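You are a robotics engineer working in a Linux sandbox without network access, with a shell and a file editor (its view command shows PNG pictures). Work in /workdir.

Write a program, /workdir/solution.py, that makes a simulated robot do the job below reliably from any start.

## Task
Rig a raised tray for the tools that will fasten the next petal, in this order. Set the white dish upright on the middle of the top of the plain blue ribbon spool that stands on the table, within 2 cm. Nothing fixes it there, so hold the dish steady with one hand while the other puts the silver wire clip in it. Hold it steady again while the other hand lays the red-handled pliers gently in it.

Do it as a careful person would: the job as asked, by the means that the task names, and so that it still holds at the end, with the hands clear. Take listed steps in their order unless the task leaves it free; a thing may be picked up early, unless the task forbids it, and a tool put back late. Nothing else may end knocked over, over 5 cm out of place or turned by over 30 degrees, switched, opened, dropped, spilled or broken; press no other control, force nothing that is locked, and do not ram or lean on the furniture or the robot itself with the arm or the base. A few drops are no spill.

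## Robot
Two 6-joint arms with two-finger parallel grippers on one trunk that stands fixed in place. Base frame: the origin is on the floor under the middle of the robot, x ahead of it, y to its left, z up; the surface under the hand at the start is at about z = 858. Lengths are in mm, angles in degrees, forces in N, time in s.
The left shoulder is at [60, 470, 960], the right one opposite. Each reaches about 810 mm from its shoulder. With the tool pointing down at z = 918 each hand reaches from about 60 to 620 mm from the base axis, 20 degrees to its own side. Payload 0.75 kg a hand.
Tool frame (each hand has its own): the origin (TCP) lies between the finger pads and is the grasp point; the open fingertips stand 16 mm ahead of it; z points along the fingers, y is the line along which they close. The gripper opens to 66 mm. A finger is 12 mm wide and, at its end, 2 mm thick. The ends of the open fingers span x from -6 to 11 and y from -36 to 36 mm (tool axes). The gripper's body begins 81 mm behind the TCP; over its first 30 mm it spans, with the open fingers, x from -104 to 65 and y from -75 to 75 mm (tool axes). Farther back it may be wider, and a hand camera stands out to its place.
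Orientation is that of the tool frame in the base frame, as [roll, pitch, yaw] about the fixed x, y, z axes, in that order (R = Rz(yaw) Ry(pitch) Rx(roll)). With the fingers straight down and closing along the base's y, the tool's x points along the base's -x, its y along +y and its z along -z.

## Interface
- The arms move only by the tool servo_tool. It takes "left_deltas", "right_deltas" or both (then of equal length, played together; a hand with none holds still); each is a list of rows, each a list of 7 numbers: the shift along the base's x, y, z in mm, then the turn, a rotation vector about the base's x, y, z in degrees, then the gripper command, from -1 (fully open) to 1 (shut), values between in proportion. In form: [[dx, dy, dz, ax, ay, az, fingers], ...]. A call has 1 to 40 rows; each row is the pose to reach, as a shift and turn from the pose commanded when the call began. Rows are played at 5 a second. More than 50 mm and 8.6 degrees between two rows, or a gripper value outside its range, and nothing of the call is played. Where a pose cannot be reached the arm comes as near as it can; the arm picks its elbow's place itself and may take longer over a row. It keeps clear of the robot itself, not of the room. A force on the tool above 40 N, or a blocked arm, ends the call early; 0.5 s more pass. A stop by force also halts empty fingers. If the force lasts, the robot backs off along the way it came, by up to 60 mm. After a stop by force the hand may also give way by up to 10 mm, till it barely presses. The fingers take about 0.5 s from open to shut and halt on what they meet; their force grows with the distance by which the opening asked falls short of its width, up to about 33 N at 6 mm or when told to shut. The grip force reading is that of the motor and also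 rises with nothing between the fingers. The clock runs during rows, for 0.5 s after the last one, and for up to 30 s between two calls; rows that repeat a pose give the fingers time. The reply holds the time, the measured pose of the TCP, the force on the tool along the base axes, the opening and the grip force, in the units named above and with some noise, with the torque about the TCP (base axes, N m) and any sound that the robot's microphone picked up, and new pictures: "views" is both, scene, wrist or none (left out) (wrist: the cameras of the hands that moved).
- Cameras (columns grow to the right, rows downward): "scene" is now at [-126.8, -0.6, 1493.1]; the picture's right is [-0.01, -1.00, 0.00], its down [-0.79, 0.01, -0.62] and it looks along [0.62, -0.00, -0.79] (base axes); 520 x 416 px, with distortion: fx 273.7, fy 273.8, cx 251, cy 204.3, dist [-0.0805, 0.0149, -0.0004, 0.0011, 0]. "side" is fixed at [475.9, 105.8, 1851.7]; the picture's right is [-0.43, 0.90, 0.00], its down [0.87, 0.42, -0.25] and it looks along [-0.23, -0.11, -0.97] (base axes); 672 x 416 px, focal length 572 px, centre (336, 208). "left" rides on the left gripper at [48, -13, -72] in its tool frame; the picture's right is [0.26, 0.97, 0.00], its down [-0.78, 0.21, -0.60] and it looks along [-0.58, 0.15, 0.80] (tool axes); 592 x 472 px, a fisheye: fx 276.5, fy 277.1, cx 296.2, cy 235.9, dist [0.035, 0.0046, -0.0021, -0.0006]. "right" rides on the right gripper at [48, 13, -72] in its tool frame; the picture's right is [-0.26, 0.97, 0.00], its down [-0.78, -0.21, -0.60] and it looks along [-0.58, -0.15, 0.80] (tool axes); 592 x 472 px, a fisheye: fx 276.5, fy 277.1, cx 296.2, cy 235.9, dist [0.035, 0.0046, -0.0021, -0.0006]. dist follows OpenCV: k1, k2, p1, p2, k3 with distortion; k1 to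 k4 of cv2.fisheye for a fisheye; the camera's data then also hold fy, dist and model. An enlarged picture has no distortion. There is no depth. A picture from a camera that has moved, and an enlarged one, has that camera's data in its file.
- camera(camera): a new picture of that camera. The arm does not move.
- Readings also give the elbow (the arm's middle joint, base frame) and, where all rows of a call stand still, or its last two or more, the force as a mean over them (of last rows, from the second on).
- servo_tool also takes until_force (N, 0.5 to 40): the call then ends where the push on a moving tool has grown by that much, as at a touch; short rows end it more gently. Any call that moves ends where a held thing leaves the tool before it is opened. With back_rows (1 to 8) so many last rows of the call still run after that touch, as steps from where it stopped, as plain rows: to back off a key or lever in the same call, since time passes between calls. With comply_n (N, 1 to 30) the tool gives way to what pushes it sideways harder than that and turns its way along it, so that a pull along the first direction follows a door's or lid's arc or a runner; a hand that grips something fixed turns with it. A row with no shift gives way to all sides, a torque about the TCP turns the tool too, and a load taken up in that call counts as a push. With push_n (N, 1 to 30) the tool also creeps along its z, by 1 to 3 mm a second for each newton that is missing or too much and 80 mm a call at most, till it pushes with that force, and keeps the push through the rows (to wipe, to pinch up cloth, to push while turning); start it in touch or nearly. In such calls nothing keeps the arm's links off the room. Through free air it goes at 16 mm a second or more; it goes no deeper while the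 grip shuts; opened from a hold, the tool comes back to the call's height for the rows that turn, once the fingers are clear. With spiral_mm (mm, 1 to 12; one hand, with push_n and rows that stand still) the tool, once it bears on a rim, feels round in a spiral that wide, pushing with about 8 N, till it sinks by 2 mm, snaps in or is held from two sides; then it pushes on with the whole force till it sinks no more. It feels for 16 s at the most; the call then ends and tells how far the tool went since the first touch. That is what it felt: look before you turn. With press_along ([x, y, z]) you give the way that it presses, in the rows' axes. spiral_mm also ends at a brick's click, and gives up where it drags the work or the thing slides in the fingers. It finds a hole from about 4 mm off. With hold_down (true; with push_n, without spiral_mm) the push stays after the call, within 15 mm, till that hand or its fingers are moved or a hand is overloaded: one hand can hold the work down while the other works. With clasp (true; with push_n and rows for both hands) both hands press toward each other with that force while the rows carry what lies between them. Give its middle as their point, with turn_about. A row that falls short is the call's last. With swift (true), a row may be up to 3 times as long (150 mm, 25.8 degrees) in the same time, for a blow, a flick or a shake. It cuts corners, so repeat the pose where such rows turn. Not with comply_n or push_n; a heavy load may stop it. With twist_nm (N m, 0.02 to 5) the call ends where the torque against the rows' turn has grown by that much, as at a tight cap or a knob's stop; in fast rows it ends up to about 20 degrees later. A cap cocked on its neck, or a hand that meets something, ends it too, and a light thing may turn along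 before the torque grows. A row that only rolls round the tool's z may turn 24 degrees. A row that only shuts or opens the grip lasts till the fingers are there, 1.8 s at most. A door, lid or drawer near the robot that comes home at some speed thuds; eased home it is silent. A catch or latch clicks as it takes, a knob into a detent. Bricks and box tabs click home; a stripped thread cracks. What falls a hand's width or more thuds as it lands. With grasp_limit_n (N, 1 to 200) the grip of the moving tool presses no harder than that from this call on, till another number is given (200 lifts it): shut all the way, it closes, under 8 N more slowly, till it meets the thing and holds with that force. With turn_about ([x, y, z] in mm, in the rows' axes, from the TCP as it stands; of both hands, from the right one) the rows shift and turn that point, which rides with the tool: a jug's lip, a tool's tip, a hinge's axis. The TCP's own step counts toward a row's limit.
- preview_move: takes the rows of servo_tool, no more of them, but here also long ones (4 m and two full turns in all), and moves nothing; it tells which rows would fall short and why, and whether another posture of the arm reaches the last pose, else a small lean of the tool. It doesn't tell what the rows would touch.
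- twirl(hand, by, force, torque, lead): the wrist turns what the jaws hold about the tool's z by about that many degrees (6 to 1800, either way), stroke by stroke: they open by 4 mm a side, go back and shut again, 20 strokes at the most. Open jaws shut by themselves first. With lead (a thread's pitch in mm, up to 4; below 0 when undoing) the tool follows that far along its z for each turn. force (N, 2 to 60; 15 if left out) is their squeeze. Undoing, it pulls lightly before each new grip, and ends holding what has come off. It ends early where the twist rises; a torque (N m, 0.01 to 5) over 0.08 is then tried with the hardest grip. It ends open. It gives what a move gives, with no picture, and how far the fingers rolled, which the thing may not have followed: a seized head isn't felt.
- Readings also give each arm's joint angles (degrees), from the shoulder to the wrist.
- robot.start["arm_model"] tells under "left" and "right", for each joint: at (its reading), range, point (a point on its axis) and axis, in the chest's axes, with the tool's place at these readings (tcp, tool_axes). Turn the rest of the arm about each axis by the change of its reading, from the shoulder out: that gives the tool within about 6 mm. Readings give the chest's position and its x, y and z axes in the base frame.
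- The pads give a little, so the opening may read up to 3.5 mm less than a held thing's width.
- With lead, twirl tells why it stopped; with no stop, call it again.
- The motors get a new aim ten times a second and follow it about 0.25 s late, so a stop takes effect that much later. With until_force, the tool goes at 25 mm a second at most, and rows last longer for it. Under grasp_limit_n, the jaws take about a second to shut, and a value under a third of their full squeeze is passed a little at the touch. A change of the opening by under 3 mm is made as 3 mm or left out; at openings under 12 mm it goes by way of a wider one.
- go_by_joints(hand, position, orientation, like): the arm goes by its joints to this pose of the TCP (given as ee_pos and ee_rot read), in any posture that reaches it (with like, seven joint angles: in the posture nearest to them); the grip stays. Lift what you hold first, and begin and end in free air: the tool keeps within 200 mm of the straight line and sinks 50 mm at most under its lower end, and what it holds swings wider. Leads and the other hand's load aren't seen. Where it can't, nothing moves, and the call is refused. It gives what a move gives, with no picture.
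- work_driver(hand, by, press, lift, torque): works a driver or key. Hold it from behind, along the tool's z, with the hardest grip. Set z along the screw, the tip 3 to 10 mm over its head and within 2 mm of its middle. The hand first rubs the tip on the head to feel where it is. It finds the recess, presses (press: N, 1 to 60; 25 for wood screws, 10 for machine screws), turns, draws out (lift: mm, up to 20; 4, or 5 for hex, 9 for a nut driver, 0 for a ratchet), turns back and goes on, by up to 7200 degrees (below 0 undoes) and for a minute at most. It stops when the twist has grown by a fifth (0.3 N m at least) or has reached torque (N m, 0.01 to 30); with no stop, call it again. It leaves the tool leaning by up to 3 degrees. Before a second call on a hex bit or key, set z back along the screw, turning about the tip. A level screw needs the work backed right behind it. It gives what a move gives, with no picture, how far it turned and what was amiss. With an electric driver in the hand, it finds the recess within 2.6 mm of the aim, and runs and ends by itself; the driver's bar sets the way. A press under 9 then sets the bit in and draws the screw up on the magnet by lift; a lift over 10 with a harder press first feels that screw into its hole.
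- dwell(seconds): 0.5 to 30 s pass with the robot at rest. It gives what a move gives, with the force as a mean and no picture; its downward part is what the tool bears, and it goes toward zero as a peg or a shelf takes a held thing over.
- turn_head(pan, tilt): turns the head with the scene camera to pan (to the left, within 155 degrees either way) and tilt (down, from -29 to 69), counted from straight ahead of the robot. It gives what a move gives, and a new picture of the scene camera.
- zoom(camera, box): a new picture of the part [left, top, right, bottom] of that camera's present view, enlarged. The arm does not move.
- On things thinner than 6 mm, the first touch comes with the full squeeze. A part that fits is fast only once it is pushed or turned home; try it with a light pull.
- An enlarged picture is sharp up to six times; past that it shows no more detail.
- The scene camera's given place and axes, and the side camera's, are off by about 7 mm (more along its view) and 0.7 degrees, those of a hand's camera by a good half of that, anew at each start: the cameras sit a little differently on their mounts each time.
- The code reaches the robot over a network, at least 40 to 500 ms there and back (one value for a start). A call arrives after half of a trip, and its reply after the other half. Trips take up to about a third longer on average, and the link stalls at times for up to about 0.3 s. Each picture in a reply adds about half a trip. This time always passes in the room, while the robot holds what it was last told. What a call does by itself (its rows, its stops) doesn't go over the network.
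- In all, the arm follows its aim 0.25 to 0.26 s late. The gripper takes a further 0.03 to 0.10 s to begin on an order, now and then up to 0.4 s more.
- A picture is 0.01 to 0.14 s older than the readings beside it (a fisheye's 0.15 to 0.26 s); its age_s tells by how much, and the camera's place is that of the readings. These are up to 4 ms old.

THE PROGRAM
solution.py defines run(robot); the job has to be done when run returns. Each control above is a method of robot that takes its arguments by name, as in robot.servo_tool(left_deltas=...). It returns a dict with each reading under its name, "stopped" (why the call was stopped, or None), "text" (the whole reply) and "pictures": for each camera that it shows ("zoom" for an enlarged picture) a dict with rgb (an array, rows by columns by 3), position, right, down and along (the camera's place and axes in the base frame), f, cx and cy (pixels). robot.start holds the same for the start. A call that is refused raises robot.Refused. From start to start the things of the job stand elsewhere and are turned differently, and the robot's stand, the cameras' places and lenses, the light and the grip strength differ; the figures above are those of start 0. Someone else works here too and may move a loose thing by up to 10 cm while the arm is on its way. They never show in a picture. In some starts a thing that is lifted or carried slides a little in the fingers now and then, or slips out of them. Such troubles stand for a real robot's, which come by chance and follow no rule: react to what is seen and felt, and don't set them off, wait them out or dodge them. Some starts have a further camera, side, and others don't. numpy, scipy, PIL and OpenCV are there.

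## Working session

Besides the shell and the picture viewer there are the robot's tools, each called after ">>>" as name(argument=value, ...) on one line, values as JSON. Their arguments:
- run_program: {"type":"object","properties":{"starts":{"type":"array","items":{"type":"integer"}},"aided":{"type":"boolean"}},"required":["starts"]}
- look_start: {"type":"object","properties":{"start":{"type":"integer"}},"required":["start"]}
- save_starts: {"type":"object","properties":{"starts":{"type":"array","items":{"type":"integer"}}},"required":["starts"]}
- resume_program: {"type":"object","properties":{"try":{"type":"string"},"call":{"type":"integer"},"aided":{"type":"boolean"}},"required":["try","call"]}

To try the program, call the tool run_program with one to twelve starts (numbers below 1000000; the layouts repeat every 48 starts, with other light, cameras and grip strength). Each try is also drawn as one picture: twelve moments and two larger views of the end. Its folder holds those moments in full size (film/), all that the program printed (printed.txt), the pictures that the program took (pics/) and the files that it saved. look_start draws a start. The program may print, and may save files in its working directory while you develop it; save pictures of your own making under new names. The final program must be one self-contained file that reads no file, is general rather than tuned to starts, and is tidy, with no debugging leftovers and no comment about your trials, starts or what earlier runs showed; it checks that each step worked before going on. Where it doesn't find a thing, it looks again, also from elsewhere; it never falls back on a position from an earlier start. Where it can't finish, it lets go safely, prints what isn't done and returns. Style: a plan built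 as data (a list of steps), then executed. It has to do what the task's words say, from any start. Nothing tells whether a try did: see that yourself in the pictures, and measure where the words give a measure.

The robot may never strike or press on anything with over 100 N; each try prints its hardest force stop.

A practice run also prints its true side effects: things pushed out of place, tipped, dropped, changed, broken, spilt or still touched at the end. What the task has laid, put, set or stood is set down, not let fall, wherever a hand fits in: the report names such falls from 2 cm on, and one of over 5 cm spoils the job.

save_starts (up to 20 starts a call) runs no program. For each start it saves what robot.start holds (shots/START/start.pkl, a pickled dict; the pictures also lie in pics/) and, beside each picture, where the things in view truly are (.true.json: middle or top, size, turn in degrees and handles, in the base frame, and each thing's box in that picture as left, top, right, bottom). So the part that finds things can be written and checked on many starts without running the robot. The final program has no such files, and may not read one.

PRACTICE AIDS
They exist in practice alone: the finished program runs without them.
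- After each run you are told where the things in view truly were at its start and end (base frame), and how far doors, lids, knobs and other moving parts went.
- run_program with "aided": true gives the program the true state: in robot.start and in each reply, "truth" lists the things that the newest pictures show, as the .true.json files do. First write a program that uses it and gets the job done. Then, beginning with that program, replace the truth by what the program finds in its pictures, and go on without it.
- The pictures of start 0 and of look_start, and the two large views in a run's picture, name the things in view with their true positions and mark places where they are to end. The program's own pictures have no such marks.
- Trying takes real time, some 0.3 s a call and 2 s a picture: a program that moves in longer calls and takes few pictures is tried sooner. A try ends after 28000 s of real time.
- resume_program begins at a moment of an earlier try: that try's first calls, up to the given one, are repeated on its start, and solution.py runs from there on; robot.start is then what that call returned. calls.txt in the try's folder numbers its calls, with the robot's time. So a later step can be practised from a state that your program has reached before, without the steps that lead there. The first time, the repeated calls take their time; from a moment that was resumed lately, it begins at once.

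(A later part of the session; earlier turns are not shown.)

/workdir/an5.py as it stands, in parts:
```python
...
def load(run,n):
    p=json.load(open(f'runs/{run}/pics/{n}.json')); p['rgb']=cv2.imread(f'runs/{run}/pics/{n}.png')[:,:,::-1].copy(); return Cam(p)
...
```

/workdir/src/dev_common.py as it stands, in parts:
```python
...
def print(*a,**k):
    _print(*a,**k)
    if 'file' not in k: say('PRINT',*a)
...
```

```bash
cd /workdir && cat src/dev_common.py | head -120 && grep -n "Trouble\|TROUBLE" runs/019_start37/dev.txt | head -20; wc -l runs/019_start37/dev.txt
```

```text
# ---- development instrumentation ----
import pickle, time, traceback
np.set_printoptions(linewidth=200,suppress=True,precision=1)
_out=open('dev.txt','w'); _L=[None]; _N=[0]; LOG=[]; CALLS=[]; ZOOMS=[]; _T={}
def say(*a):
    print('%3d %5.0f'%(_N[0],_L[0].readings.get('time_s',0) if _L[0] else 0),*a,file=_out); _out.flush()
NAMES={'sprinkle dish':'dish','spare plain ribbon spool':'spool','wire clip':'clip','needle nose pliers':'pliers'}
def fmt(x):
    if isinstance(x,Move) and x.arm and x.grip is None: return f'Move({x.merit:.1f} {x.arm.name} {[float(v) for v in x.pinch]})'
    if isinstance(x,Move): return 'None' if x.arm is None else f'Move({x.merit:.1f} {x.arm.name} z={x.grip.R[:,2].round(2).tolist()} f{int(x.grip.R[0,0]>0)} goal={fmt(x.goal)} {x.pinch and [float(v) for v in x.pinch]})'
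    if isinstance(x,Pose): return f'<{x.p} y{x.yaw:.0f} t{x.tilt:.1f}>'
    if isinstance(x,Arm): return x.name
    if isinstance(x,Tool): return x.name
    if isinstance(x,tuple): return '('+', '.join(fmt(v) for v in x)+')'
    if isinstance(x,(float,np.floating)): return f'{x:.2f}'
    if isinstance(x,(View,list)) or callable(x): return '.'
    return str(x)
_call=Link.call
def call(self,control,**k):
    _L[0]=self; _N[0]+=1
    r=_call(self,control,**k)
    if control=='servo_tool': CALLS.append((_N[0],k,{a:b for a,b in r.items() if a not in ('pictures','truth','text')},dict(_T)))
    if r.get('stopped'): say('STOPPED',r['stopped'],[r.get(k) for k in ('left_ft_force','right_ft_force')])
    for t in r.get('truth') or []:
        n=NAMES.get(t['name'])
        if n:
            v=(tuple(t['centre']),t['yaw'],t['tilt'])
            if _T.get(n)!=v: _T[n]=v; say('      TRUE',n,*v)
    if 'sound' in r.get('text','').lower() or 'thud' in r.get('text','').lower(): say('SOUND',[l for l in r['text'].split('\n') if 'sound' in l.lower() or 'thud' in l.lower()])
    if _F[0] is not None and control=='servo_tool': a=_F[0]; _F[1].append((a.pose.p.copy(),a.reading('ft_force')[2]))
    return r
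Link.call=call
_F=[None,[]]
_feel=Arm.touch_down
def feel(self,limit,**k):
    _F[0]=self; _F[1]=[(self.pose.p.copy(),self.reading('ft_force')[2])]
    try: r=_feel(self,limit,**k)
    finally:
        _F[0]=None; p0=_F[1][0][0]
        say('    feel',self.name,'lim %.1f'%limit,'drift',(self.pose.p-p0)[:2],' '.join('%.1f/%.0f'%(p0[2]-p[2],f) for p,f in _F[1]))
    say('    ->',r); return r
Arm.touch_down=feel
_move=Arm.move
def move(self,goal,stride):
    d=self.pose.way_to(goal); _move(self,goal,stride); e=goal.way_to(self.pose)
    say('    move',self.name,'by %.0f/%.0f'%(np.linalg.norm(d[:3]),np.linalg.norm(d[3:])),'to',goal.p,'err',e[:3],'%.1f'%np.linalg.norm(e[3:]),'ease %.0f slack %.0f'%(self.ease(goal),self.slack(self.pose)),'w',self.opening)
Arm.move=move
_corr=Arm.correct
def corr(self,seen,true,swing=0.):
    _corr(self,seen,true,swing); say('    correct',self.name,'seen-true',seen.p-true.p,'tilt %.1f'%seen.tilt,'now',self.true_shift,turn_vector(self.true_turn))
Arm.correct=corr
_look=Arm.look
def look(self):
    v=_look(self); LOG.append((_N[0],self.name,tuple(v.pose),np.packbits(v.free>0),tuple(self.pose),self.opening)); say('    look',self.name,fmt(self.pose),'w',self.opening); return v
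Arm.look=look
def _wrap(owner,name,enter=False,args=False):
    f=getattr(owner,name) if not isinstance(owner,dict) else owner[name]
    def g(*a,**k):
        if enter: say('>',name,*[fmt(x) for x in a[1:]],*[fmt(x) for x in k.values()])
        t=time.time(); r=f(*a,**k)
        if not enter or r is not None: say('   ',name,*([fmt(x) for x in a[1:]] if args else []),'=',fmt(r),'(%.1fs)'%(time.time()-t) if time.time()-t>2 else '')
        return r
    if isinstance(owner,dict): owner[name]=g
    else: setattr(owner,name,g)
    return f,g
_sub={}
for n in 'finger_offset follow_dish find_bare_spool find_dish follow_spool_under fit_pliers find_clip shows_clip_in shows_pliers_in plan_dish plan_slide'.split(): f,g=_wrap(globals(),n); _sub[f]=g
_fo=fit_outline
def fit_outline(*a,**k):
    r=_fo(*a,**k); say('      outline',fmt(r)); return r
_bm=matches
def matches(plane,image,cover,*a):
    r=_bm(plane,image,cover,*a); say('      match',*[fmt(x)+('/%.2f'%clip_likeness(plane,image,x[0]) if cover is wire_cover else '') for x in r[:3]]); return r
_cu=Room.close_up
def close_up(self,*a):
    v=_cu(self,*a); ZOOMS.append((_N[0],tuple(v.pose),np.packbits(v.free>0),dict(_T))); return v
Room.close_up=close_up
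_st=Job.sight_tool
def sight_tool(self,arm,tool):
    r=_st(self,arm,tool); say('    sight',fmt(self.lying),'shift',arm.true_shift,'miss',(self.lying.inverse()@arm.pose).way_to(self.move.grip),r); return r
Job.sight_tool=sight_tool
_shut=Arm.shut
def shut(self):
    p=self.pose; _shut(self); say('    shut',self.name,self.opening,'moved',p.way_to(self.pose)[:3],'force',self.reading('ft_force'))
Arm.shut=shut
_dih=Job.dish_in_hand
def dih(self,arm,view):
    _dih(self,arm,view); p=self.move.pinch; fr=upright([0,0,0],p.toward); rel=fr.inverse()@self.move.grip@arm.load.pose@fr
    say('    inhand',[float(v) for v in p],'centre',rel.apply([0,0,33])-[0,0,33],'tilt',turn_between(UP,rel.R[:,2])[:2])
Job.dish_in_hand=dih
for n in ('direct','detour'): _wrap(ToolPlanner,n)
for n in 'gauge_hands centre_dish gauge_at_dish take_dish set_dish hold_dish release_dish choose_way take_tool lay_tool put_down let_go_safely pinch_dish'.split(): f,g=_wrap(Job,n,True); _sub[f]=g
_sv=Room.survey
def survey(self):
    say('> survey'); _sv(self); say('  spool',fmt(self.spool),'dish',fmt(self.dish),'off %.1f'%level_distance(self.spool.p,self.dish.p),'head',self.head_shift)
Room.survey=survey
for st in PLAN:
    st.steps[:]=[partial(_sub[s.func],**s.keywords) if isinstance(s,partial) else _sub.get(s,s) for s in st.steps]
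_print=print
def print(*a,**k):
    _print(*a,**k)
    if 'file' not in k: say('PRINT',*a)
_run=run
def run(robot):
    try: _run(robot)
    except Exception: say(traceback.format_exc()); _print(traceback.format_exc()[-300:])
    finally: pickle.dump(dict(looks=LOG,calls=CALLS,zooms=ZOOMS),open('log.pkl','wb'))
336:150   424 PRINT Trouble: the left hand does not get to its place.
440:212   595 PRINT Trouble: the dish is not where it was.
469:229   616 PRINT Trouble: the dish is not where it was.
497:240   630 PRINT Trouble: the dish is not where it was.
524:251   644 PRINT Trouble: the dish is not where it was.
551:262   657 PRINT Trouble: the dish is not where it was.
578:273   671 PRINT Trouble: the dish is not where it was.
605:284   684 PRINT Trouble: the dish is not where it was.
633:295   698 PRINT Trouble: the dish is not where it was.
661:306   711 PRINT Trouble: the dish is not where it was.
688:317   724 PRINT Trouble: the dish is not where it was.
716:328   738 PRINT Trouble: the dish is not where it was.
731 runs/019_start37/dev.txt
```

View /workdir/runs/019_start37/film.png

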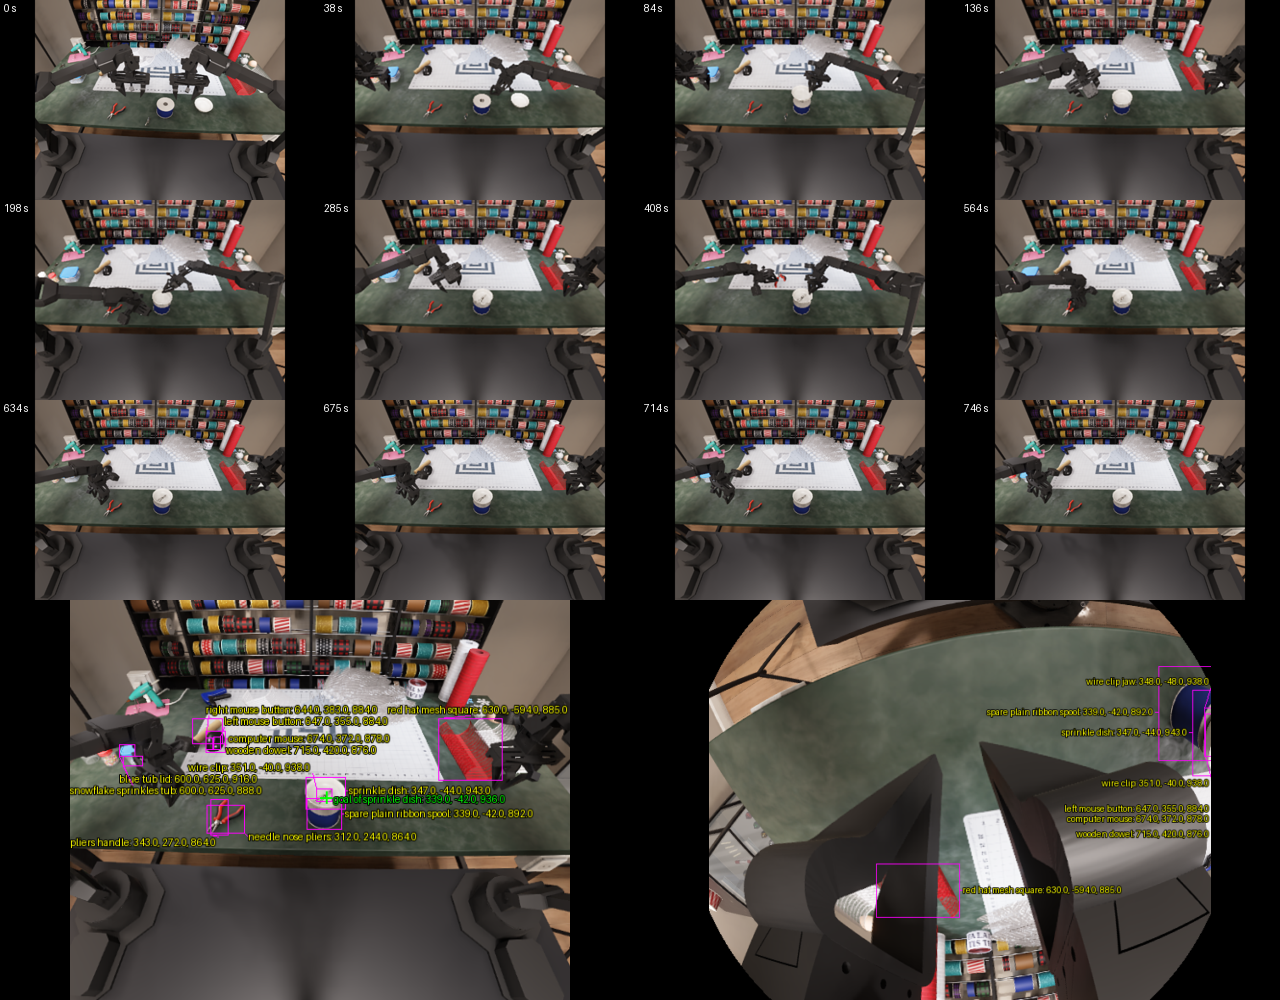

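```bash
cd /workdir && sed -n 255,475p runs/019_start37/dev.txt | grep -v "outline\|match" | cut -c1-210
```

```text
115   323     feel left lim 28.0 drift [0.1 0.3] 0.0/6 5.7/6 12.0/6 16.2/12 16.2/9
115   323     -> True
116   323     look left <[310.4 234.3 873.1] y124 t158.9> w 33.9
116   323     fit_pliers = (<[282.3 269.8 869.9] y156 t0.0>, 0.95) 
116   323     sight <[282.3 269.8 864.5] y156 t0.0> shift [-5.5  6.6 -5.9] miss [-0.9  0.8  5.4  0.2  0.   0.3] True
117   328       TRUE pliers (310.0, 245.0, 864.0) 146.0 0
117   328     shut left 11.9 moved [ 3.9  3.  -0.1] force [5.5, -1.3, 8.5]
118   331       TRUE pliers (310.0, 244.0, 895.0) 147.0 0
118   331     move left by 32/0 to [314.3 237.3 899.6] err [-0.1 -0.8 -1.7] 0.2 ease 74 slack 161 w 11.9
119   331     look left <[314.2 236.5 897.9] y124 t159.3> w 11.9
119   331     fit_pliers = (<[286.8 271.5 894.9] y158 t2.7>, 0.95) 
119   331 > hold_dish
120   340       TRUE pliers (362.0, 192.0, 908.0) -140.0 21
120   340     move left by 64/74 to [367.  205.4 915. ] err [ 1.6 -1.3  2.2] 1.4 ease 97 slack 155 w 11.9
121   342       TRUE pliers (363.0, 191.0, 928.0) -140.0 20
121   342     move left by 18/1 to [367.  205.4 935.1] err [ 1.6 -2.3  2.5] 0.2 ease 100 slack 149 w 11.9
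122   351       TRUE pliers (446.0, 143.0, 912.0) -49.0 5
123   357       TRUE pliers (480.0, 136.0, 917.0) -11.0 21
123   357     move left by 106/136 to [461.3 155.3 918.6] err [-0.7  0.8  0.1] 3.4 ease 21 slack 177 w 11.9
124   363       TRUE pliers (482.0, 141.0, 912.0) 3.0 27
125   365       TRUE pliers (482.0, 143.0, 909.0) 6.0 29
126   366       TRUE pliers (482.0, 146.0, 906.0) 7.0 31
127   367       TRUE pliers (482.0, 147.0, 904.0) 9.0 33
128   369       TRUE pliers (481.0, 149.0, 903.0) 10.0 33
128   369     move left by 13/3 to [461.3 155.3 905.6] err [-0.1  9.3  1.7] 27.9 ease 18 slack 190 w 11.9
128   369 > pinch_dish right (300.00, False, 0.00)
129   375       TRUE pliers (481.0, 149.0, 902.0) 10.0 33
129   375     move right by 358/37 to [ 378.6  -98.3 1019.4] err [ 1.3 -0.3  2.2] 1.1 ease 46 slack 71 w 31.0
130   375     look right <[ 379.9  -98.6 1021.5] y-150 t156.6> w 31.0
130   375     follow_dish = <[350.1 -44.7 928. ] y0 t3.2> 
130   375     correct right seen-true [ 9.  -6.3  2. ] tilt 3.2 now [-5.9  6.9  6.4] [ 3.6  0.7 -2.6]
131   379       TRUE pliers (481.0, 150.0, 901.0) 10.0 33
131   379     move right by 29/3 to [376.3 -94.5 987.3] err [-0.2 -1.3 -2.9] 0.3 ease 52 slack 85 w 31.0
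132   379     look right <[376.2 -95.8 984.5] y-150 t155.7> w 31.0
132   379     follow_dish = <[340.6 -38.3 926.2] y-0 t0.4> 
132   379     correct right seen-true [-0.5  0.2  0.2] tilt 0.4 now [-5.3  7.1  6.5] [ 3.3  0.7 -2.6]
133   382     move right by 8/0 to [374.3 -90.9 978.2] err [-0.7 -0.2  0.9] 0.3 ease 55 slack 88 w 31.0
134   384     move right by 25/0 to [369.4 -82.5 956.3] err [-0.1 -0.1  1.6] 0.2 ease 59 slack 94 w 31.0
135   386       TRUE pliers (481.0, 150.0, 900.0) 10.0 33
136   389       TRUE dish (348.0, -43.0, 945.0) -121.0 3
136   389       TRUE clip (352.0, -40.0, 941.0) -42.0 3
136   389       TRUE pliers (480.0, 150.0, 900.0) 10.0 32
136   389     shut right 2.3 moved [0.2 0.9 1.1] force [-3.6, -4.3, -0.4]
136   389 > lay_tool pliers
137   393       TRUE dish (348.0, -43.0, 945.0) -120.0 3
137   393       TRUE clip (351.0, -39.0, 941.0) -42.0 3
137   393       TRUE pliers (486.0, 148.0, 1002.0) 9.0 43
137   393     move left by 92/17 to [ 460.2  165.8 1003.3] err [ 4.5 -0.6  4.6] 0.5 ease 10 slack 208 w 11.9
138   396       TRUE pliers (463.0, 118.0, 994.0) 6.0 37
138   396     move left by 241/42 to [ 307.3  -17.5 1014.4] err [134.5 152.7 -13.6] 35.5 ease 31 slack 195 w 11.9
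139   398       TRUE pliers (460.0, 115.0, 993.0) 5.0 37
139   398     move left by 204/36 to [ 307.3  -17.5 1007.2] err [131.9 150.3  -7.3] 34.9 ease 30 slack 194 w 11.9
140   398       TRUE pliers (461.0, 115.0, 993.0) 5.0 37
140   398     look left <[439.2 132.8 999.9] y2 t130.5> w 11.9
140   398     fit_pliers = (<[ 483.7  120.  1003.7] y9 t51.1>, 0.96) 
140   398     follow_dish = None 
141   403       TRUE pliers (456.0, 109.0, 992.0) 4.0 36
142   404       TRUE pliers (453.0, 107.0, 988.0) 3.0 36
143   408       TRUE clip (351.0, -40.0, 941.0) -42.0 3
143   408       TRUE pliers (445.0, 101.0, 987.0) 2.0 35
143   408     move left by 197/35 to [308.2 -14.7 993.3] err [116.6 133.8   0.9] 31.5 ease 28 slack 191 w 11.9
144   412       TRUE pliers (441.0, 96.0, 984.0) 1.0 35
145   414       TRUE clip (351.0, -40.0, 940.0) -42.0 3
145   414       TRUE pliers (437.0, 92.0, 981.0) 0.0 34
146   416       TRUE pliers (431.0, 87.0, 979.0) -2.0 34
146   416     move left by 178/32 to [308.2 -14.7 980.6] err [103.  120.5   6.7] 28.5 ease 27 slack 187 w 11.9
147   418       TRUE dish (348.0, -43.0, 944.0) -120.0 3
147   418       TRUE pliers (426.0, 82.0, 978.0) -3.0 33
148   420       TRUE dish (348.0, -44.0, 944.0) -120.0 3
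148   420       TRUE pliers (423.0, 80.0, 975.0) -4.0 33
148   420     move left by 159/29 to [308.2 -14.7 980.6] err [ 94.8 114.    2.5] 26.9 ease 27 slack 187 w 11.9
149   422       TRUE pliers (419.0, 76.0, 972.0) -4.0 33
150   424       TRUE pliers (415.0, 73.0, 971.0) -5.0 32
150   424     move left by 148/27 to [308.2 -14.7 980.6] err [ 88.1 107.2  -0.9] 25.2 ease 27 slack 183 w 11.9
150   424 PRINT Trouble: the left hand does not get to its place.
150   424 > let_go_safely
151   427       TRUE pliers (412.0, 70.0, 970.0) -6.0 32
152   429       TRUE pliers (408.0, 66.0, 969.0) -7.0 32
152   429     move left by 141/25 to [ 308.2  -14.7 1004.3] err [ 81.1 100.7 -26.6] 24.0 ease 29 slack 181 w 11.9
152   429 > put_down left <[314.3 237.3 867.6] y124 t159.2>
153   433       TRUE pliers (411.0, 63.0, 1118.0) -5.0 49
153   433     move left by 139/24 to [ 389.2   86.  1117.1] err [ 2.9 -2.   1.3] 0.6 ease 13 slack 185 w 11.9
154   437       TRUE pliers (411.0, 67.0, 1099.0) -1.0 47
155   438       TRUE pliers (412.0, 68.0, 1100.0) -1.0 47
155   438     move left by 175/160 to [ 314.3  237.3 1085.2] err [  77.4 -150.1   18.6] 151.1 ease 9 slack 179 w 11.9
156   441       TRUE pliers (413.0, 72.0, 1092.0) 0.0 48
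157   442       TRUE pliers (412.0, 72.0, 1088.0) 0.0 48
157   442     move left by 268/151 to [314.3 237.3 895.6] err [  77.2 -145.4  197.2] 149.3 ease 77 slack 184 w 11.9
158   449       TRUE dish (348.0, -44.0, 944.0) -121.0 3
158   449       TRUE pliers (412.0, 77.0, 1076.0) 1.0 48
159   452       TRUE dish (348.0, -44.0, 944.0) -120.0 3
159   452       TRUE pliers (411.0, 82.0, 1062.0) 2.0 48
160   454       TRUE pliers (411.0, 86.0, 1053.0) 3.0 48
161   456       TRUE pliers (411.0, 91.0, 1042.0) 5.0 48
162   458       TRUE pliers (412.0, 95.0, 1033.0) 7.0 48
163   460       TRUE pliers (412.0, 99.0, 1024.0) 8.0 47
164   464       TRUE pliers (412.0, 103.0, 1018.0) 9.0 47
164   464     move left by 269/149 to [314.3 237.3 879.6] err [  76.7 -117.   145.4] 137.7 ease 82 slack 226 w 11.9
165   468       TRUE pliers (410.0, 107.0, 1011.0) 10.0 47
166   470       TRUE clip (351.0, -40.0, 940.0) -41.0 3
166   470       TRUE pliers (409.0, 109.0, 1006.0) 11.0 48
167   471       TRUE pliers (409.0, 114.0, 999.0) 13.0 48
168   473       TRUE pliers (409.0, 117.0, 994.0) 13.0 47
168   473     move left by 202/138 to [314.3 237.3 879.6] err [  73.5 -104.7  122.8] 132.2 ease 82 slack 244 w 11.9
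169   478       TRUE pliers (407.0, 120.0, 988.0) 15.0 48
170   480       TRUE pliers (407.0, 123.0, 984.0) 16.0 48
171   481       TRUE pliers (406.0, 126.0, 978.0) 17.0 48
172   483       TRUE pliers (405.0, 129.0, 972.0) 18.0 48
172   483     move left by 177/132 to [314.3 237.3 879.6] err [ 69.3 -93.6 101.9] 126.2 ease 82 slack 261 w 11.9
172   483 PRINT While letting go: the left hand does not get to its place.
173   484       TRUE pliers (404.0, 129.0, 972.0) 18.0 48
174   486       TRUE dish (347.0, -44.0, 943.0) -122.0 0
174   486       TRUE clip (351.0, -40.0, 938.0) -43.0 0
174   486       TRUE pliers (405.0, 130.0, 972.0) 19.0 48
175   490       TRUE pliers (404.0, 130.0, 971.0) 19.0 48
175   490     move right by 45/0 to [ 374.5  -91.3 1003.1] err [ 1.1  1.9 -2.5] 0.2 ease 48 slack 77 w 18.0
176   496       TRUE pliers (404.0, 130.0, 970.0) 19.0 47
176   496     move right by 367/38 to [ 270. -430. 1088.] err [-1.3 -0.2  1.2] 1.3 ease 54 slack 220 w 18.0
177   500       TRUE pliers (399.0, 127.0, 969.0) 18.0 47
178   502       TRUE pliers (397.0, 124.0, 968.0) 17.0 46
179   504       TRUE pliers (394.0, 119.0, 968.0) 15.0 45
179   504     move left by 178/51 to [ 308.2  -14.7 1004.3] err [ 65.3 148.8 -27.4] 46.8 ease 29 slack 259 w 11.9
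179   504 > put_down left <[314.3 237.3 867.6] y124 t159.2>
180   507       TRUE pliers (396.0, 115.0, 1043.0) 13.0 64
180   507     move left by 64/24 to [ 373.4  134.1 1041. ] err [ 1.9 -1.2  3.5] 0.4 ease 11 slack 294 w 11.9
181   513       TRUE pliers (397.0, 119.0, 991.0) 25.0 55
182   514       TRUE pliers (398.0, 118.0, 992.0) 25.0 56
182   514     move left by 127/140 to [ 314.3  237.3 1005.2] err [  63.1 -105.6   -3.4] 118.0 ease 40 slack 267 w 11.9
183   516       TRUE pliers (398.0, 118.0, 985.0) 27.0 56
184   518       TRUE pliers (397.0, 121.0, 981.0) 28.0 55
184   518     move left by 163/118 to [314.3 237.3 895.6] err [  62.3 -103.3   95.3] 115.2 ease 77 slack 270 w 11.9
185   525       TRUE pliers (395.0, 124.0, 966.0) 31.0 55
186   527       TRUE pliers (393.0, 126.0, 954.0) 33.0 55
187   530       TRUE pliers (390.0, 130.0, 946.0) 36.0 55
188   532       TRUE pliers (389.0, 135.0, 939.0) 39.0 54
189   534       TRUE pliers (386.0, 138.0, 934.0) 42.0 52
190   535       TRUE pliers (386.0, 138.0, 933.0) 42.0 52
190   535     move left by 164/115 to [314.3 237.3 879.6] err [ 51.7 -89.2  65.5] 102.1 ease 82 slack 289 w 11.9
191   539       TRUE pliers (384.0, 142.0, 924.0) 45.0 52
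192   549       TRUE pliers (340.0, 215.0, 889.0) 106.0 19
193   557       TRUE pliers (324.0, 236.0, 903.0) 120.0 8
193   557     move left by 122/102 to [314.3 237.3 879.6] err [  4.2 -10.5  33.5] 27.3 ease 82 slack 182 w 11.9
194   564       TRUE pliers (309.0, 247.0, 871.0) 144.0 2
194   564     move left by 35/27 to [314.3 237.3 879.6] err [-1.7  2.2  0.6] 2.1 ease 82 slack 169 w 11.9
195   567       TRUE pliers (311.0, 245.0, 867.0) 145.0 2
196   569       TRUE pliers (312.0, 245.0, 866.0) 145.0 1
197   572     feel left lim 30.0 drift [ 2.5 -2.2] 0.0/-1 3.7/5 4.5/7 4.9/6
197   572     -> True
198   573       TRUE pliers (312.0, 245.0, 865.0) 145.0 1
199   576       TRUE pliers (312.0, 244.0, 864.0) 145.0 0
200   579     move left by 39/0 to [316.9 234.1 914.7] err [ 1.5 -0.9  0.1] 0.2 ease 71 slack 153 w 33.9
200   579 > survey
201   582     move left by 267/59 to [ 270.  430. 1088.] err [  44.4 -175.5 -155.8] 53.7 ease 50 slack 170 w 33.9
206   583     follow_dish = <[341.  -37.  927.9] y0 t0.8> 
206   583     follow_spool_under = <[335.6 -34.9 858.3] y0 t0.7> 
206   583   spool <[335.9 -35.4 858. ] y0 t0.0> dish <[342.7 -37.2 926. ] y0 t0.0> off 7.1 head [ 5.2 -0.4 -7.2]
207   583     shows_pliers_in = False 
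207   583     shows_clip_in = True 
208   583     shows_pliers_in = False 
208   583 > choose_way pliers
208   583     fit_pliers = (<[301.7 276.2 864.5] y155 t0.0>, 0.87) 
209   590     move left by 239/54 to [ 270.  430. 1088.] err [  42.  -168.5 -156.1] 53.0 ease 50 slack 176 w 33.9
209   590     direct = Move(-1.7 left z=[0.4, 0.25, -0.88] f1 goal=<[338.8 -38.  948.5] y-168 t20.1> [252.0, 0.0, 18.0]) 
209   590 > gauge_at_dish
211   595     move left by 280/93 to [ 357.8    2.4 1022.7] err [-45.3 260.8 -90.7] 93.1 ease 28 slack 177 w 65.8
212   595     look left <[312.5 263.2 931.9] y131 t161.3> w 65.8
212   595     follow_dish = None 
212   595 PRINT Trouble: the dish is not where it was.
212   595 > let_go_safely
212   595 > survey
213   597     move left by 232/53 to [ 270.  430. 1088.] err [  41.  -159.4 -144.8] 51.2 ease 50 slack 182 w 65.8
218   599     follow_dish = <[341. -37. 928.] y0 t0.8> 
218   599     follow_spool_under = <[335.3 -35.  858.8] y0 t0.7> 
218   599   spool <[336.  -35.4 858. ] y0 t0.0> dish <[342.7 -37.2 926. ] y0 t0.0> off 6.9 head [ 5.2 -0.4 -7.2]
219   599     shows_pliers_in = False 
219   599     shows_clip_in = True 
220   599     shows_pliers_in = False 
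220   599 > choose_way pliers
220   599     fit_pliers = (<[363.  201.  864.5] y-24 t0.0>, 0.62) 
226   610     fit_pliers = (<[294.9 272.2 864.5] y155 t0.0>, 0.89) 
227   613     move left by 218/51 to [ 270.  430. 1088.] err [  38.8 -150.2 -145.2] 50.5 ease 50 slack 188 w 65.8
227   613     direct = Move(-1.7 left z=[0.4, 0.25, -0.88] f1 goal=<[338.8 -38.  948.5] y-168 t20.1> [252.0, 0.0, 18.0]) 
227   613 > gauge_at_dish
228   616     move left by 293/91 to [ 357.8    2.4 1022.7] err [-48.7 278.  -79.9] 91.0 ease 28 slack 188 w 65.8
229   616     look left <[309.1 280.4 942.7] y133 t162.5> w 65.8
229   616     follow_dish = None 
229   616 PRINT Trouble: the dish is not where it was.
229   616 > let_go_safely
229   616 > survey
230   618     move left by 212/50 to [ 270.  430. 1088.] err [  39.1 -142.5 -133.9] 48.8 ease 50 slack 192 w 65.8
235   620     follow_dish = <[341.  -37.1 928. ] y0 t0.8> 
```

```bash
cd /workdir && cat > an22.py <<'EOF'
import pickle,sys,numpy as np
np.set_printoptions(precision=1,suppress=True,linewidth=200)
L=pickle.load(open(sys.argv[1]+'/log.pkl','rb')); a=sys.argv[2]; lo,hi=map(int,sys.argv[3:5])
for n,k,r,T in L['calls']:
    if lo<=n<=hi and a+'_deltas' in k:
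        rows=np.array(k[a+'_deltas'])
        print(n,'%.0f'%r['time_s'],len(rows),'last',rows[-1][:6],'pos',np.array(r[a+'_ee_pos']),'q',np.array(r[a+'_joint angles']),r['stopped'] or '')
EOF
python3 an22.py runs/019_start37 left 118 160; python3 -c "
import pickle
d=pickle.load(open('/workdir/shots/37/start.pkl','rb')); print(d['arm_model']['left'])"; sed -n 120,130p runs/019_start37/calls.txt | cut -c1-400
```

```text
118 331 9 last [ 7.1 -2.3 47.5 -1.7 -2.3 -0.1] pos [319.7 229.9 903.8] q [44.3 19.6  0.  96.6 -2.8 85.  -9.7] 
120 340 36 last [ 54.5 -30.6  21.   -7.6 -18.1  72.5] pos [374.1 197.4 923.1] q [40.3 16.1  0.  95.2  1.4 69.9 57.1] 
121 342 5 last [ 0.4 -0.4 21.9 -1.6  0.1 -0.1] pos [374.1 196.4 943.5] q [39.8 14.5  0.  93.5  2.7 72.5 56.6] 
122 351 40 last [ 62.4 -33.3 -39.5 -24.7  11.8  90.1] pos [438.7 161.2 921.3] q [ 34.6  16.3   0.   99.1  16.6  43.3 134.2] 
123 357 25 last [ 27.7 -11.4   3.9 -20.4  14.4  36.3] pos [466.  149.5 924.6] q [ 31.6  17.5   0.  101.1  33.6  33.2 159.8] 
124 363 40 last [  0.1  -0.1  -1.9 -13.8  25.7  40.1] pos [467.3 151.7 921.7] q [ 31.   17.7   0.  101.8  36.   32.5 175.1] 
125 365 40 last [  0.1  -0.2  -4.4 -33.9  64.2  97.3] pos [466.5 153.4 918.3] q [ 30.5  17.7   0.  102.9  39.2  31.6 175. ] 
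126 366 40 last [  0.3  -0.2  -4.5 -36.1  68.6  99.7] pos [466.6 155.9 916.1] q [ 30.   17.7   0.  103.6  41.2  31.4 175.3] 
127 367 40 last [  0.1  -0.   -2.2 -18.1  33.9  47.9] pos [466.9 156.8 914.4] q [ 29.7  17.8   0.  104.3  43.5  30.8 175.5] 
128 369 6 last [ 0.  -0.  -0.  -0.3  0.5  0.7] pos [466.6 158.  913.2] q [ 29.5  17.8   0.  104.6  44.2  30.7 175.4] 
137 393 13 last [  1.2   3.1 106.4 -10.4 -15.5   0.7] pos [ 470.2  158.6 1007.1] q [ 28.9   6.5   0.  109.2  62.2  25.  156.7] 
138 396 39 last [-156.8 -186.7   -5.3   31.7   18.1  -23.5] pos [447.3 128.6 999.9] q [ 34.6   7.6   0.  106.   43.7  26.2 174.9] 
139 398 33 last [-135.1 -152.1    7.1   25.5   14.8  -19.8] pos [444.7 126.2 999.1] q [ 35.    7.7   0.  105.7  42.9  26.7 175.5] 
141 403 40 last [-48.6 -60.2  -8.9  10.8   5.   -6.7] pos [440.3 120.8 997.7] q [ 35.7   8.    0.  105.3  42.6  27.1 175.4] 
142 404 40 last [-76.2 -79.9   1.8  13.5   8.8 -11.2] pos [437.2 118.3 994.6] q [ 36.    8.4   0.  105.1  42.5  28.  175.1] 
143 408 14 last [-6.9 -6.7  1.1  1.1  0.9 -1. ] pos [430.2 112.5 993.4] q [ 36.9   8.5   0.  104.9  41.6  28.8 175.7] 
144 412 40 last [-36.2 -45.8  -9.3   8.4   3.7  -4.6] pos [426.4 107.9 990.7] q [ 37.4   9.    0.  104.5  41.5  29.5 175.5] 
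145 414 40 last [-65.8 -72.   -4.7  13.    7.4  -8.9] pos [422.2 104.3 987.6] q [ 38.    9.3   0.  104.2  40.7  30.1 175.8] 
146 416 24 last [-15.1 -15.2   1.    2.7   1.9  -2.1] pos [416.6  99.2 986.4] q [ 38.6   9.6   0.  104.   41.2  30.9 175.3] 
147 418 40 last [-74.1 -89.   -8.4  17.2   7.6  -8.8] pos [412.   95.1 984.9] q [ 39.3   9.8   0.  103.8  40.7  31.1 175.4] 
148 420 22 last [-29.3 -30.8   2.4   6.    3.4  -3.6] pos [408.4  92.7 982.2] q [ 39.6  10.1   0.  103.7  40.6  31.7 175.1] 
149 422 40 last [-72.8 -89.2  -4.6  17.6   7.7  -8.1] pos [405.6  89.1 979.7] q [ 40.1  10.7   0.  103.1  40.   32.5 175.3] 
150 424 19 last [-22.4 -24.2   2.8   4.8   2.6  -2.6] pos [401.7  85.9 978.8] q [ 40.6  10.9   0.  102.8  39.6  33.1 175.6] 
151 427 40 last [-45.8 -58.9   9.5  11.8   4.7  -4.5] pos [399.   82.9 977.9] q [ 40.8  11.3   0.  102.2  39.6  34.  175.1] 
152 429 37 last [-42.4 -48.   15.9   9.9   4.7  -4.3] pos [394.7  79.4 976.9] q [ 41.5  11.4   0.  102.   38.9  34.3 175.9] 
153 433 18 last [ -1.5   5.3 151.9 -18.8 -17.3   1.1] pos [ 397.6   77.4 1117.6] q [ 40.7  -1.2   0.  103.2  59.7  26.6 154.9] 
154 437 40 last [-26.6  53.1 -81.2  13.7  67.1  53.1] pos [ 396.4   80.1 1102.4] q [ 40.9  -0.2   0.  101.6  48.6  29.8 174.9] 
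155 438 40 last [-46.9  96.   31.1  38.   19.1  74.6] pos [ 397.2   80.6 1103. ] q [ 40.7  -0.2   0.  101.6  49.2  29.8 174.8] 
156 441 40 last [ -37.9   71.  -163.1   17.1   61.9   60.9] pos [ 397.5   84.8 1095.4] q [ 40.   -0.1   0.  102.6  51.   30.3 175. ] 
157 442 35 last [-40.6  81.6 -50.   35.1  13.2  61.3] pos [ 397.    85.3 1092. ] q [ 39.9  -0.1   0.  103.1  51.3  30.3 174.7] 
158 449 40 last [ -4.6   5.4 -27.    2.2   8.6   4. ] pos [ 396.8   89.4 1080.7] q [ 39.3   0.2   0.  104.7  53.5  30.3 174.6] 
159 452 40 last [ -9.3  15.2 -52.9   5.5  20.2  13.7] pos [ 396.6   94.3 1067.6] q [ 38.8   0.4   0.  106.5  55.3  30.1 174.9] 
160 454 40 last [-13.9  28.1 -57.5   9.9  22.6  24.6] pos [ 396.2   97.7 1058.9] q [ 38.5   0.5   0.  107.7  55.9  29.7 175.6] 
{'at': [59.87, 11.31, 0.0, 72.3, -0.06, 97.13, 59.77], 'range': [[-175.0, 175.0], [-104.0, 70.0], [0.0, 0.0], [2.0, 178.0], [-175.0, 175.0], [-105.0, 126.0], [-175.0, 175.0]], 'point': [[60.0, 470.0, -48.0], [60.0, 470.0, 0.0], [60.0, 470.0, 0.0], [118.8, 368.6, 282.5], [218.6, 196.7, 304.8], [268.5, 110.8, 315.9], [267.9, 112.0, 211.2]], 'axis': [[0.0, 0.0, -1.0], [0.8648, 0.502, 0.0], [0.0, 0.0, 0.0], [0.8648, 0.502, 0.0], [-0.4989, 0.8595, -0.1113], [0.8648, 0.5021, 0.0011], [0.0056, -0.0117, 0.9999]], 'slides': [False, False, False, False, False, False, False], 'tcp': [267.5, 113.1, 116.2], 'tool_axes': [[-1.0, 0.0008, 0.0048], [0.0008, 0.9999, 0.0117], [-0.0048, 0.0117, -0.9999]]}
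120 340.3 s servo_tool
121 342.2 s servo_tool
122 351.2 s servo_tool
123 357.1 s servo_tool
124 363.1 s servo_tool
125 364.7 s servo_tool
126 366.0 s servo_tool
127 367.3 s servo_tool
128 369.4 s servo_tool
129 375.4 s servo_tool
130 375.8 s camera
```

```bash
cd /workdir && python3 an22.py runs/019_start37 left 180 235; ls runs/019_start37; python3 - <<'EOF'
import pickle
L=pickle.load(open('/workdir/runs/019_start37/log.pkl','rb'))
for n,k,r,T in L['calls']:
    if n in (125,211): print(r)
EOF
```

```text
180 507 13 last [ -1.8   4.9  75.2 -18.2 -17.7   1.2] pos [ 380.8  126.3 1043.7] q [ 40.   -4.7   0.  129.2 137.8  25.2 100.7] 
181 513 40 last [-20.1  37.1 -95.   15.1  74.   49.5] pos [381.9 125.6 999.8] q [ 41.3  -1.8   0.  123.2  83.5  13.4 175.2] 
182 514 31 last [-37.6  63.9  41.   33.   18.6  46.7] pos [ 382.9  125.1 1001. ] q [ 41.4  -1.8   0.  123.2  85.2  13.1 174. ] 
183 516 40 last [ -45.7   78.4 -117.1   25.9   59.4   67.6] pos [382.6 125.2 994.4] q [ 41.6  -1.2   0.  123.4  85.3  12.5 176. ] 
184 518 19 last [-17.7  29.5   6.8  18.1   6.1  20.7] pos [382.1 127.4 990.1] q [ 41.9  -1.2   0.  123.9  85.8  11.5 176. ] 
185 525 40 last [ -2.    4.  -24.4   2.3  10.1   5.1] pos [380.6 129.5 976.6] q [ 42.1  -0.1   0.  124.9  88.8  10.8 176.2] 
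186 527 40 last [-11.1  19.9 -52.5   7.9  23.1  17.5] pos [379.4 131.9 965.3] q [ 42.3   0.7   0.  125.8  94.3  10.1 173.4] 
187 530 40 last [-22.2  36.9 -37.7  15.1  20.8  26.8] pos [376.6 135.1 957.1] q [ 43.2   0.9   0.  126.8  96.9   8.1 173. ] 
188 532 40 last [-20.   32.8  -5.1  17.4   9.8  22.8] pos [374.6 138.4 950.3] q [ 44.3   0.9   0.  127.5  96.    5.  176.2] 
189 534 40 last [-7.3 12.   4.4  8.2  2.1  8.6] pos [371.7 141.3 944.7] q [ 45.8   0.9   0.  128.1  98.8   1.6 174.5] 
190 535 2 last [-0.  0.  0.  0.  0.  0.] pos [371.5 141.5 944.3] q [ 45.8   0.9   0.  128.2  98.8   1.6 174.5] 
191 539 40 last [ -5.9  19.9 -49.1   5.9  24.2  17.6] pos [370.2 144.4 936.1] q [ 45.8   1.5   0.  128.7 101.3   1.2 175.1] 
192 549 40 last [-32.7  53.9 -30.2  22.1  29.3  41.9] pos [335.1 202.5 901.6] q [ 52.1   9.    0.  111.7 161.5 -55.9 152.8] 
193 557 32 last [-11.9  18.9  10.3  12.6   5.6  14.3] pos [324.  220.2 912.3] q [ 52.9  14.7   0.  102.5 162.  -76.4 162. ] 
194 564 33 last [ -6.2  11.3 -33.9  -2.1  12.2  24.8] pos [318.1 232.9 879.4] q [ 45.2  21.6   0.   99.  175.4 -81.3 171.3] 
195 567 8 last [0. 0. 0. 0. 0. 0.] pos [319.9 230.9 875.7] q [ 45.2  22.1   0.   98.9 175.4 -80.4 171.9] 
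196 569 8 last [0. 0. 0. 0. 0. 0.] pos [320.6 230.7 874.9] q [ 45.2  22.1   0.   99.  175.3 -80.1 172.1] 
197 572 8 last [0. 0. 0. 0. 0. 0.] pos [320.6 230.7 874.5] q [ 45.2  22.1   0.   99.  175.3 -80.  172.1] 
198 573 1 last [ 2.4 -2.5  7.8 -0.7 -1.  -0.1] pos [320.6 230.7 874.5] q [ 45.2  22.1   0.   99.  175.3 -80.  172.1] 
199 576 10 last [0. 0. 0. 0. 0. 0.] pos [320.8 230.7 874.5] q [ 45.2  22.1   0.   99.  175.2 -80.  172.3] 
200 579 10 last [ 2.4 -6.  47.4 -1.  -0.8 -0.1] pos [323.9 226.6 913.9] q [ 45.2  19.6   0.   94.6 175.4 -86.9 171.6] 
201 582 26 last [-50.8 199.6 165.8 -11.2 -17.4  55.9] pos [319.9 247.9 931.4] q [ 43.2  13.7   0.   99.3 175.4 -85.7 175. ] 
209 590 23 last [-47.6 176.9 149.3 -10.5 -14.9  50.4] pos [317.5 254.9 931.1] q [ 42.6  12.8   0.  100.8 175.4 -85.3 175.3] 
210 593 4 last [0. 0. 0. 0. 0. 0.] pos [318.  256.6 931.2] q [ 42.3  12.6   0.  101.  175.4 -85.2 175.3] 
211 595 30 last [  44.5 -261.3   85.5  -20.9    2.9   90.4] pos [318.  256.6 931.1] q [ 42.3  12.6   0.  101.  175.4 -85.1 175.3] 
213 597 23 last [-45.  169.7 162.2 -10.9 -16.5  49.6] pos [316.5 264.  942.4] q [ 41.5   9.7   0.  102.4 175.4 -84.9 175.4] 
227 613 21 last [-44.1 160.6 139.   -9.7 -13.3  48.4] pos [314.3 273.2 942. ] q [ 40.6   8.7   0.  104.  175.4 -84.8 175.4] 
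228 616 30 last [  47.9 -279.8   75.3  -21.     4.2   88. ] pos [314.6 273.8 941.9] q [ 40.5   8.6   0.  104.1 175.4 -84.7 175.4] 
230 618 21 last [-41.8 152.6 151.6 -10.2 -15.3  47.7] pos [314.6 280.9 953.3] q [ 39.5   5.9   0.  105.1 175.4 -84.6 175.4] 
calls.txt
dev.txt
film
film.png
log.pkl
pics
printed.txt
solution.py
{'stopped': None, 'time_s': 364.7, 'left_ee_pos': [466.5, 153.4, 918.3], 'left_ee_rot': [146.7, -20.3, -0.6], 'left_ft_force': [5.4, -2.0, 5.4], 'left_ft_torque': [0.13, 0.3, -0.27], 'left_grip_width': 11.9, 'left_gripper_force': 24.2, 'left_joint angles': [30.5, 17.7, 0.0, 102.9, 39.2, 31.6, 175.0], 'left_elbow': [188.1, 395.1, 1228.0], 'left hand out of reach, approached as far as the arm can': 'row 3 (row 3: joint 6 at its end (1 is at the shoulder); short by 3.0 mm and 5.0 degrees)', 'right_ee_pos': [267.0, -435.4, 1078.3], 'right_ee_rot': [-178.9, -3.1, -176.8], 'right_ft_force': [0.7, -0.1, 0.0], 'right_ft_torque': [-0.02, -0.02, -0.03], 'right_grip_width': 31.0, 'right_gripper_force': 0.0, 'right_joint angles': [10.2, -25.9, 0.0, 111.8, -0.7, 97.5, 6.8], 'right_elbow': [-16.0, -483.9, 1256.0], "left joints allow a turn about the tool's z of": [350.0, 0.0], 'chest position': [-0.1, 0.0, 960.1], 'chest axes': [[1.0, 0.0, 0.0], [0.0, 1.0, 0.0], [0.0, 0.0, 1.0]], 'head pan, tilt': [0.1, 50.0]}
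{'stopped': None, 'time_s': 594.7, 'left_ee_pos': [318.0, 256.6, 931.1], 'left_ee_rot': [177.2, -19.0, 132.3], 'left_ft_force': [7.8, -6.8, -1.4], 'left_ft_torque': [0.28, 0.22, -0.01], 'left_grip_width': 65.8, 'left_gripper_force': 0.0, 'left_joint angles': [42.3, 12.6, 0.0, 101.0, 175.4, -85.1, 175.3], 'left_elbow': [151.1, 386.8, 1239.9], 'left hand out of reach, approached as far as the arm can': 'row 2 (row 2: joint 4, 6 at its end (1 is at the shoulder); short by 10.0 mm and 1.0 degrees)', 'right_ee_pos': [271.0, -438.9, 1084.1], 'right_ee_rot': [-177.0, 2.0, -176.8], 'right_ft_force': [-0.2, 0.1, 0.7], 'right_ft_torque': [-0.01, -0.01, -0.02], 'right_grip_width': 18.0, 'right_gripper_force': 0.1, 'right_joint angles': [11.4, -28.5, 0.0, 112.5, -3.2, 94.4, 7.9], 'right_elbow': [-28.9, -488.1, 1252.2], "left joints allow a turn about the tool's z of": [350.0, 0.0], 'chest position': [-0.1, 0.0, 960.1], 'chest axes': [[1.0, 0.0, 0.0], [0.0, 1.0, 0.0], [0.0, 0.0, 1.0]], 'head pan, tilt': [0.1, 50.0]}
```

```bash
cd /workdir && python3 - <<'EOF'
import pickle,glob,numpy as np
mx=[]
for f in sorted(glob.glob('runs/01[5-9]_*/log.pkl')):
    if '019_start37' in f: continue
    L=pickle.load(open(f,'rb'))
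    for n,k,r,T in L['calls']:
        for key in r:
            if 'out of reach' in key: print(f,n,key[:10],r[key])
        for a in ('left','right'):
            mx.append(r[a+'_joint angles'])
mx=np.array(mx); print(mx.min(0),mx.max(0))
keys=set()
for f in sorted(glob.glob('runs/01[5-9]_*/log.pkl')):
    L=pickle.load(open(f,'rb'))
    for n,k,r,T in L['calls']: keys|=set(r)
print(keys)
EOF
```

```text
[  -2.2  -34.8    0.    11.6  -48.1   22.  -160.7] [ 80.   59.4   0.  146.8  65.3 121.9 162.5]
{"left joints allow a turn about the tool's z of", 'stopped in row 13 (left hand)', 'right_joint angles', 'right_gripper_force', 'right_ee_rot', 'left_ft_force', 'right_ft_torque', 'stopped in row 25 (left hand)', 'heard', 'left_ft_torque', 'left_ee_pos', 'right_ft_force', 'stopped in row 7 (left hand)', "right joints allow a turn about the tool's z of", 'left_gripper_force', 'time_s', 'stopped in row 9 (left hand)', 'left_ee_rot', 'stopped in row 5 (left hand)', 'left_grip_width', 'left_elbow', 'stopped in row 14 (left hand)', 'left hand out of reach, approached as far as the arm can', 'head pan, tilt', 'stops so far', 'stopped in row 1 (left hand)', 'left_mean force', 'right_elbow', 'right_grip_width', 'chest position', 'right_mean force', 'stopped in row 4 (left hand)', 'right_ee_pos', 'chest axes', 'stopped', 'left_joint angles'}
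```

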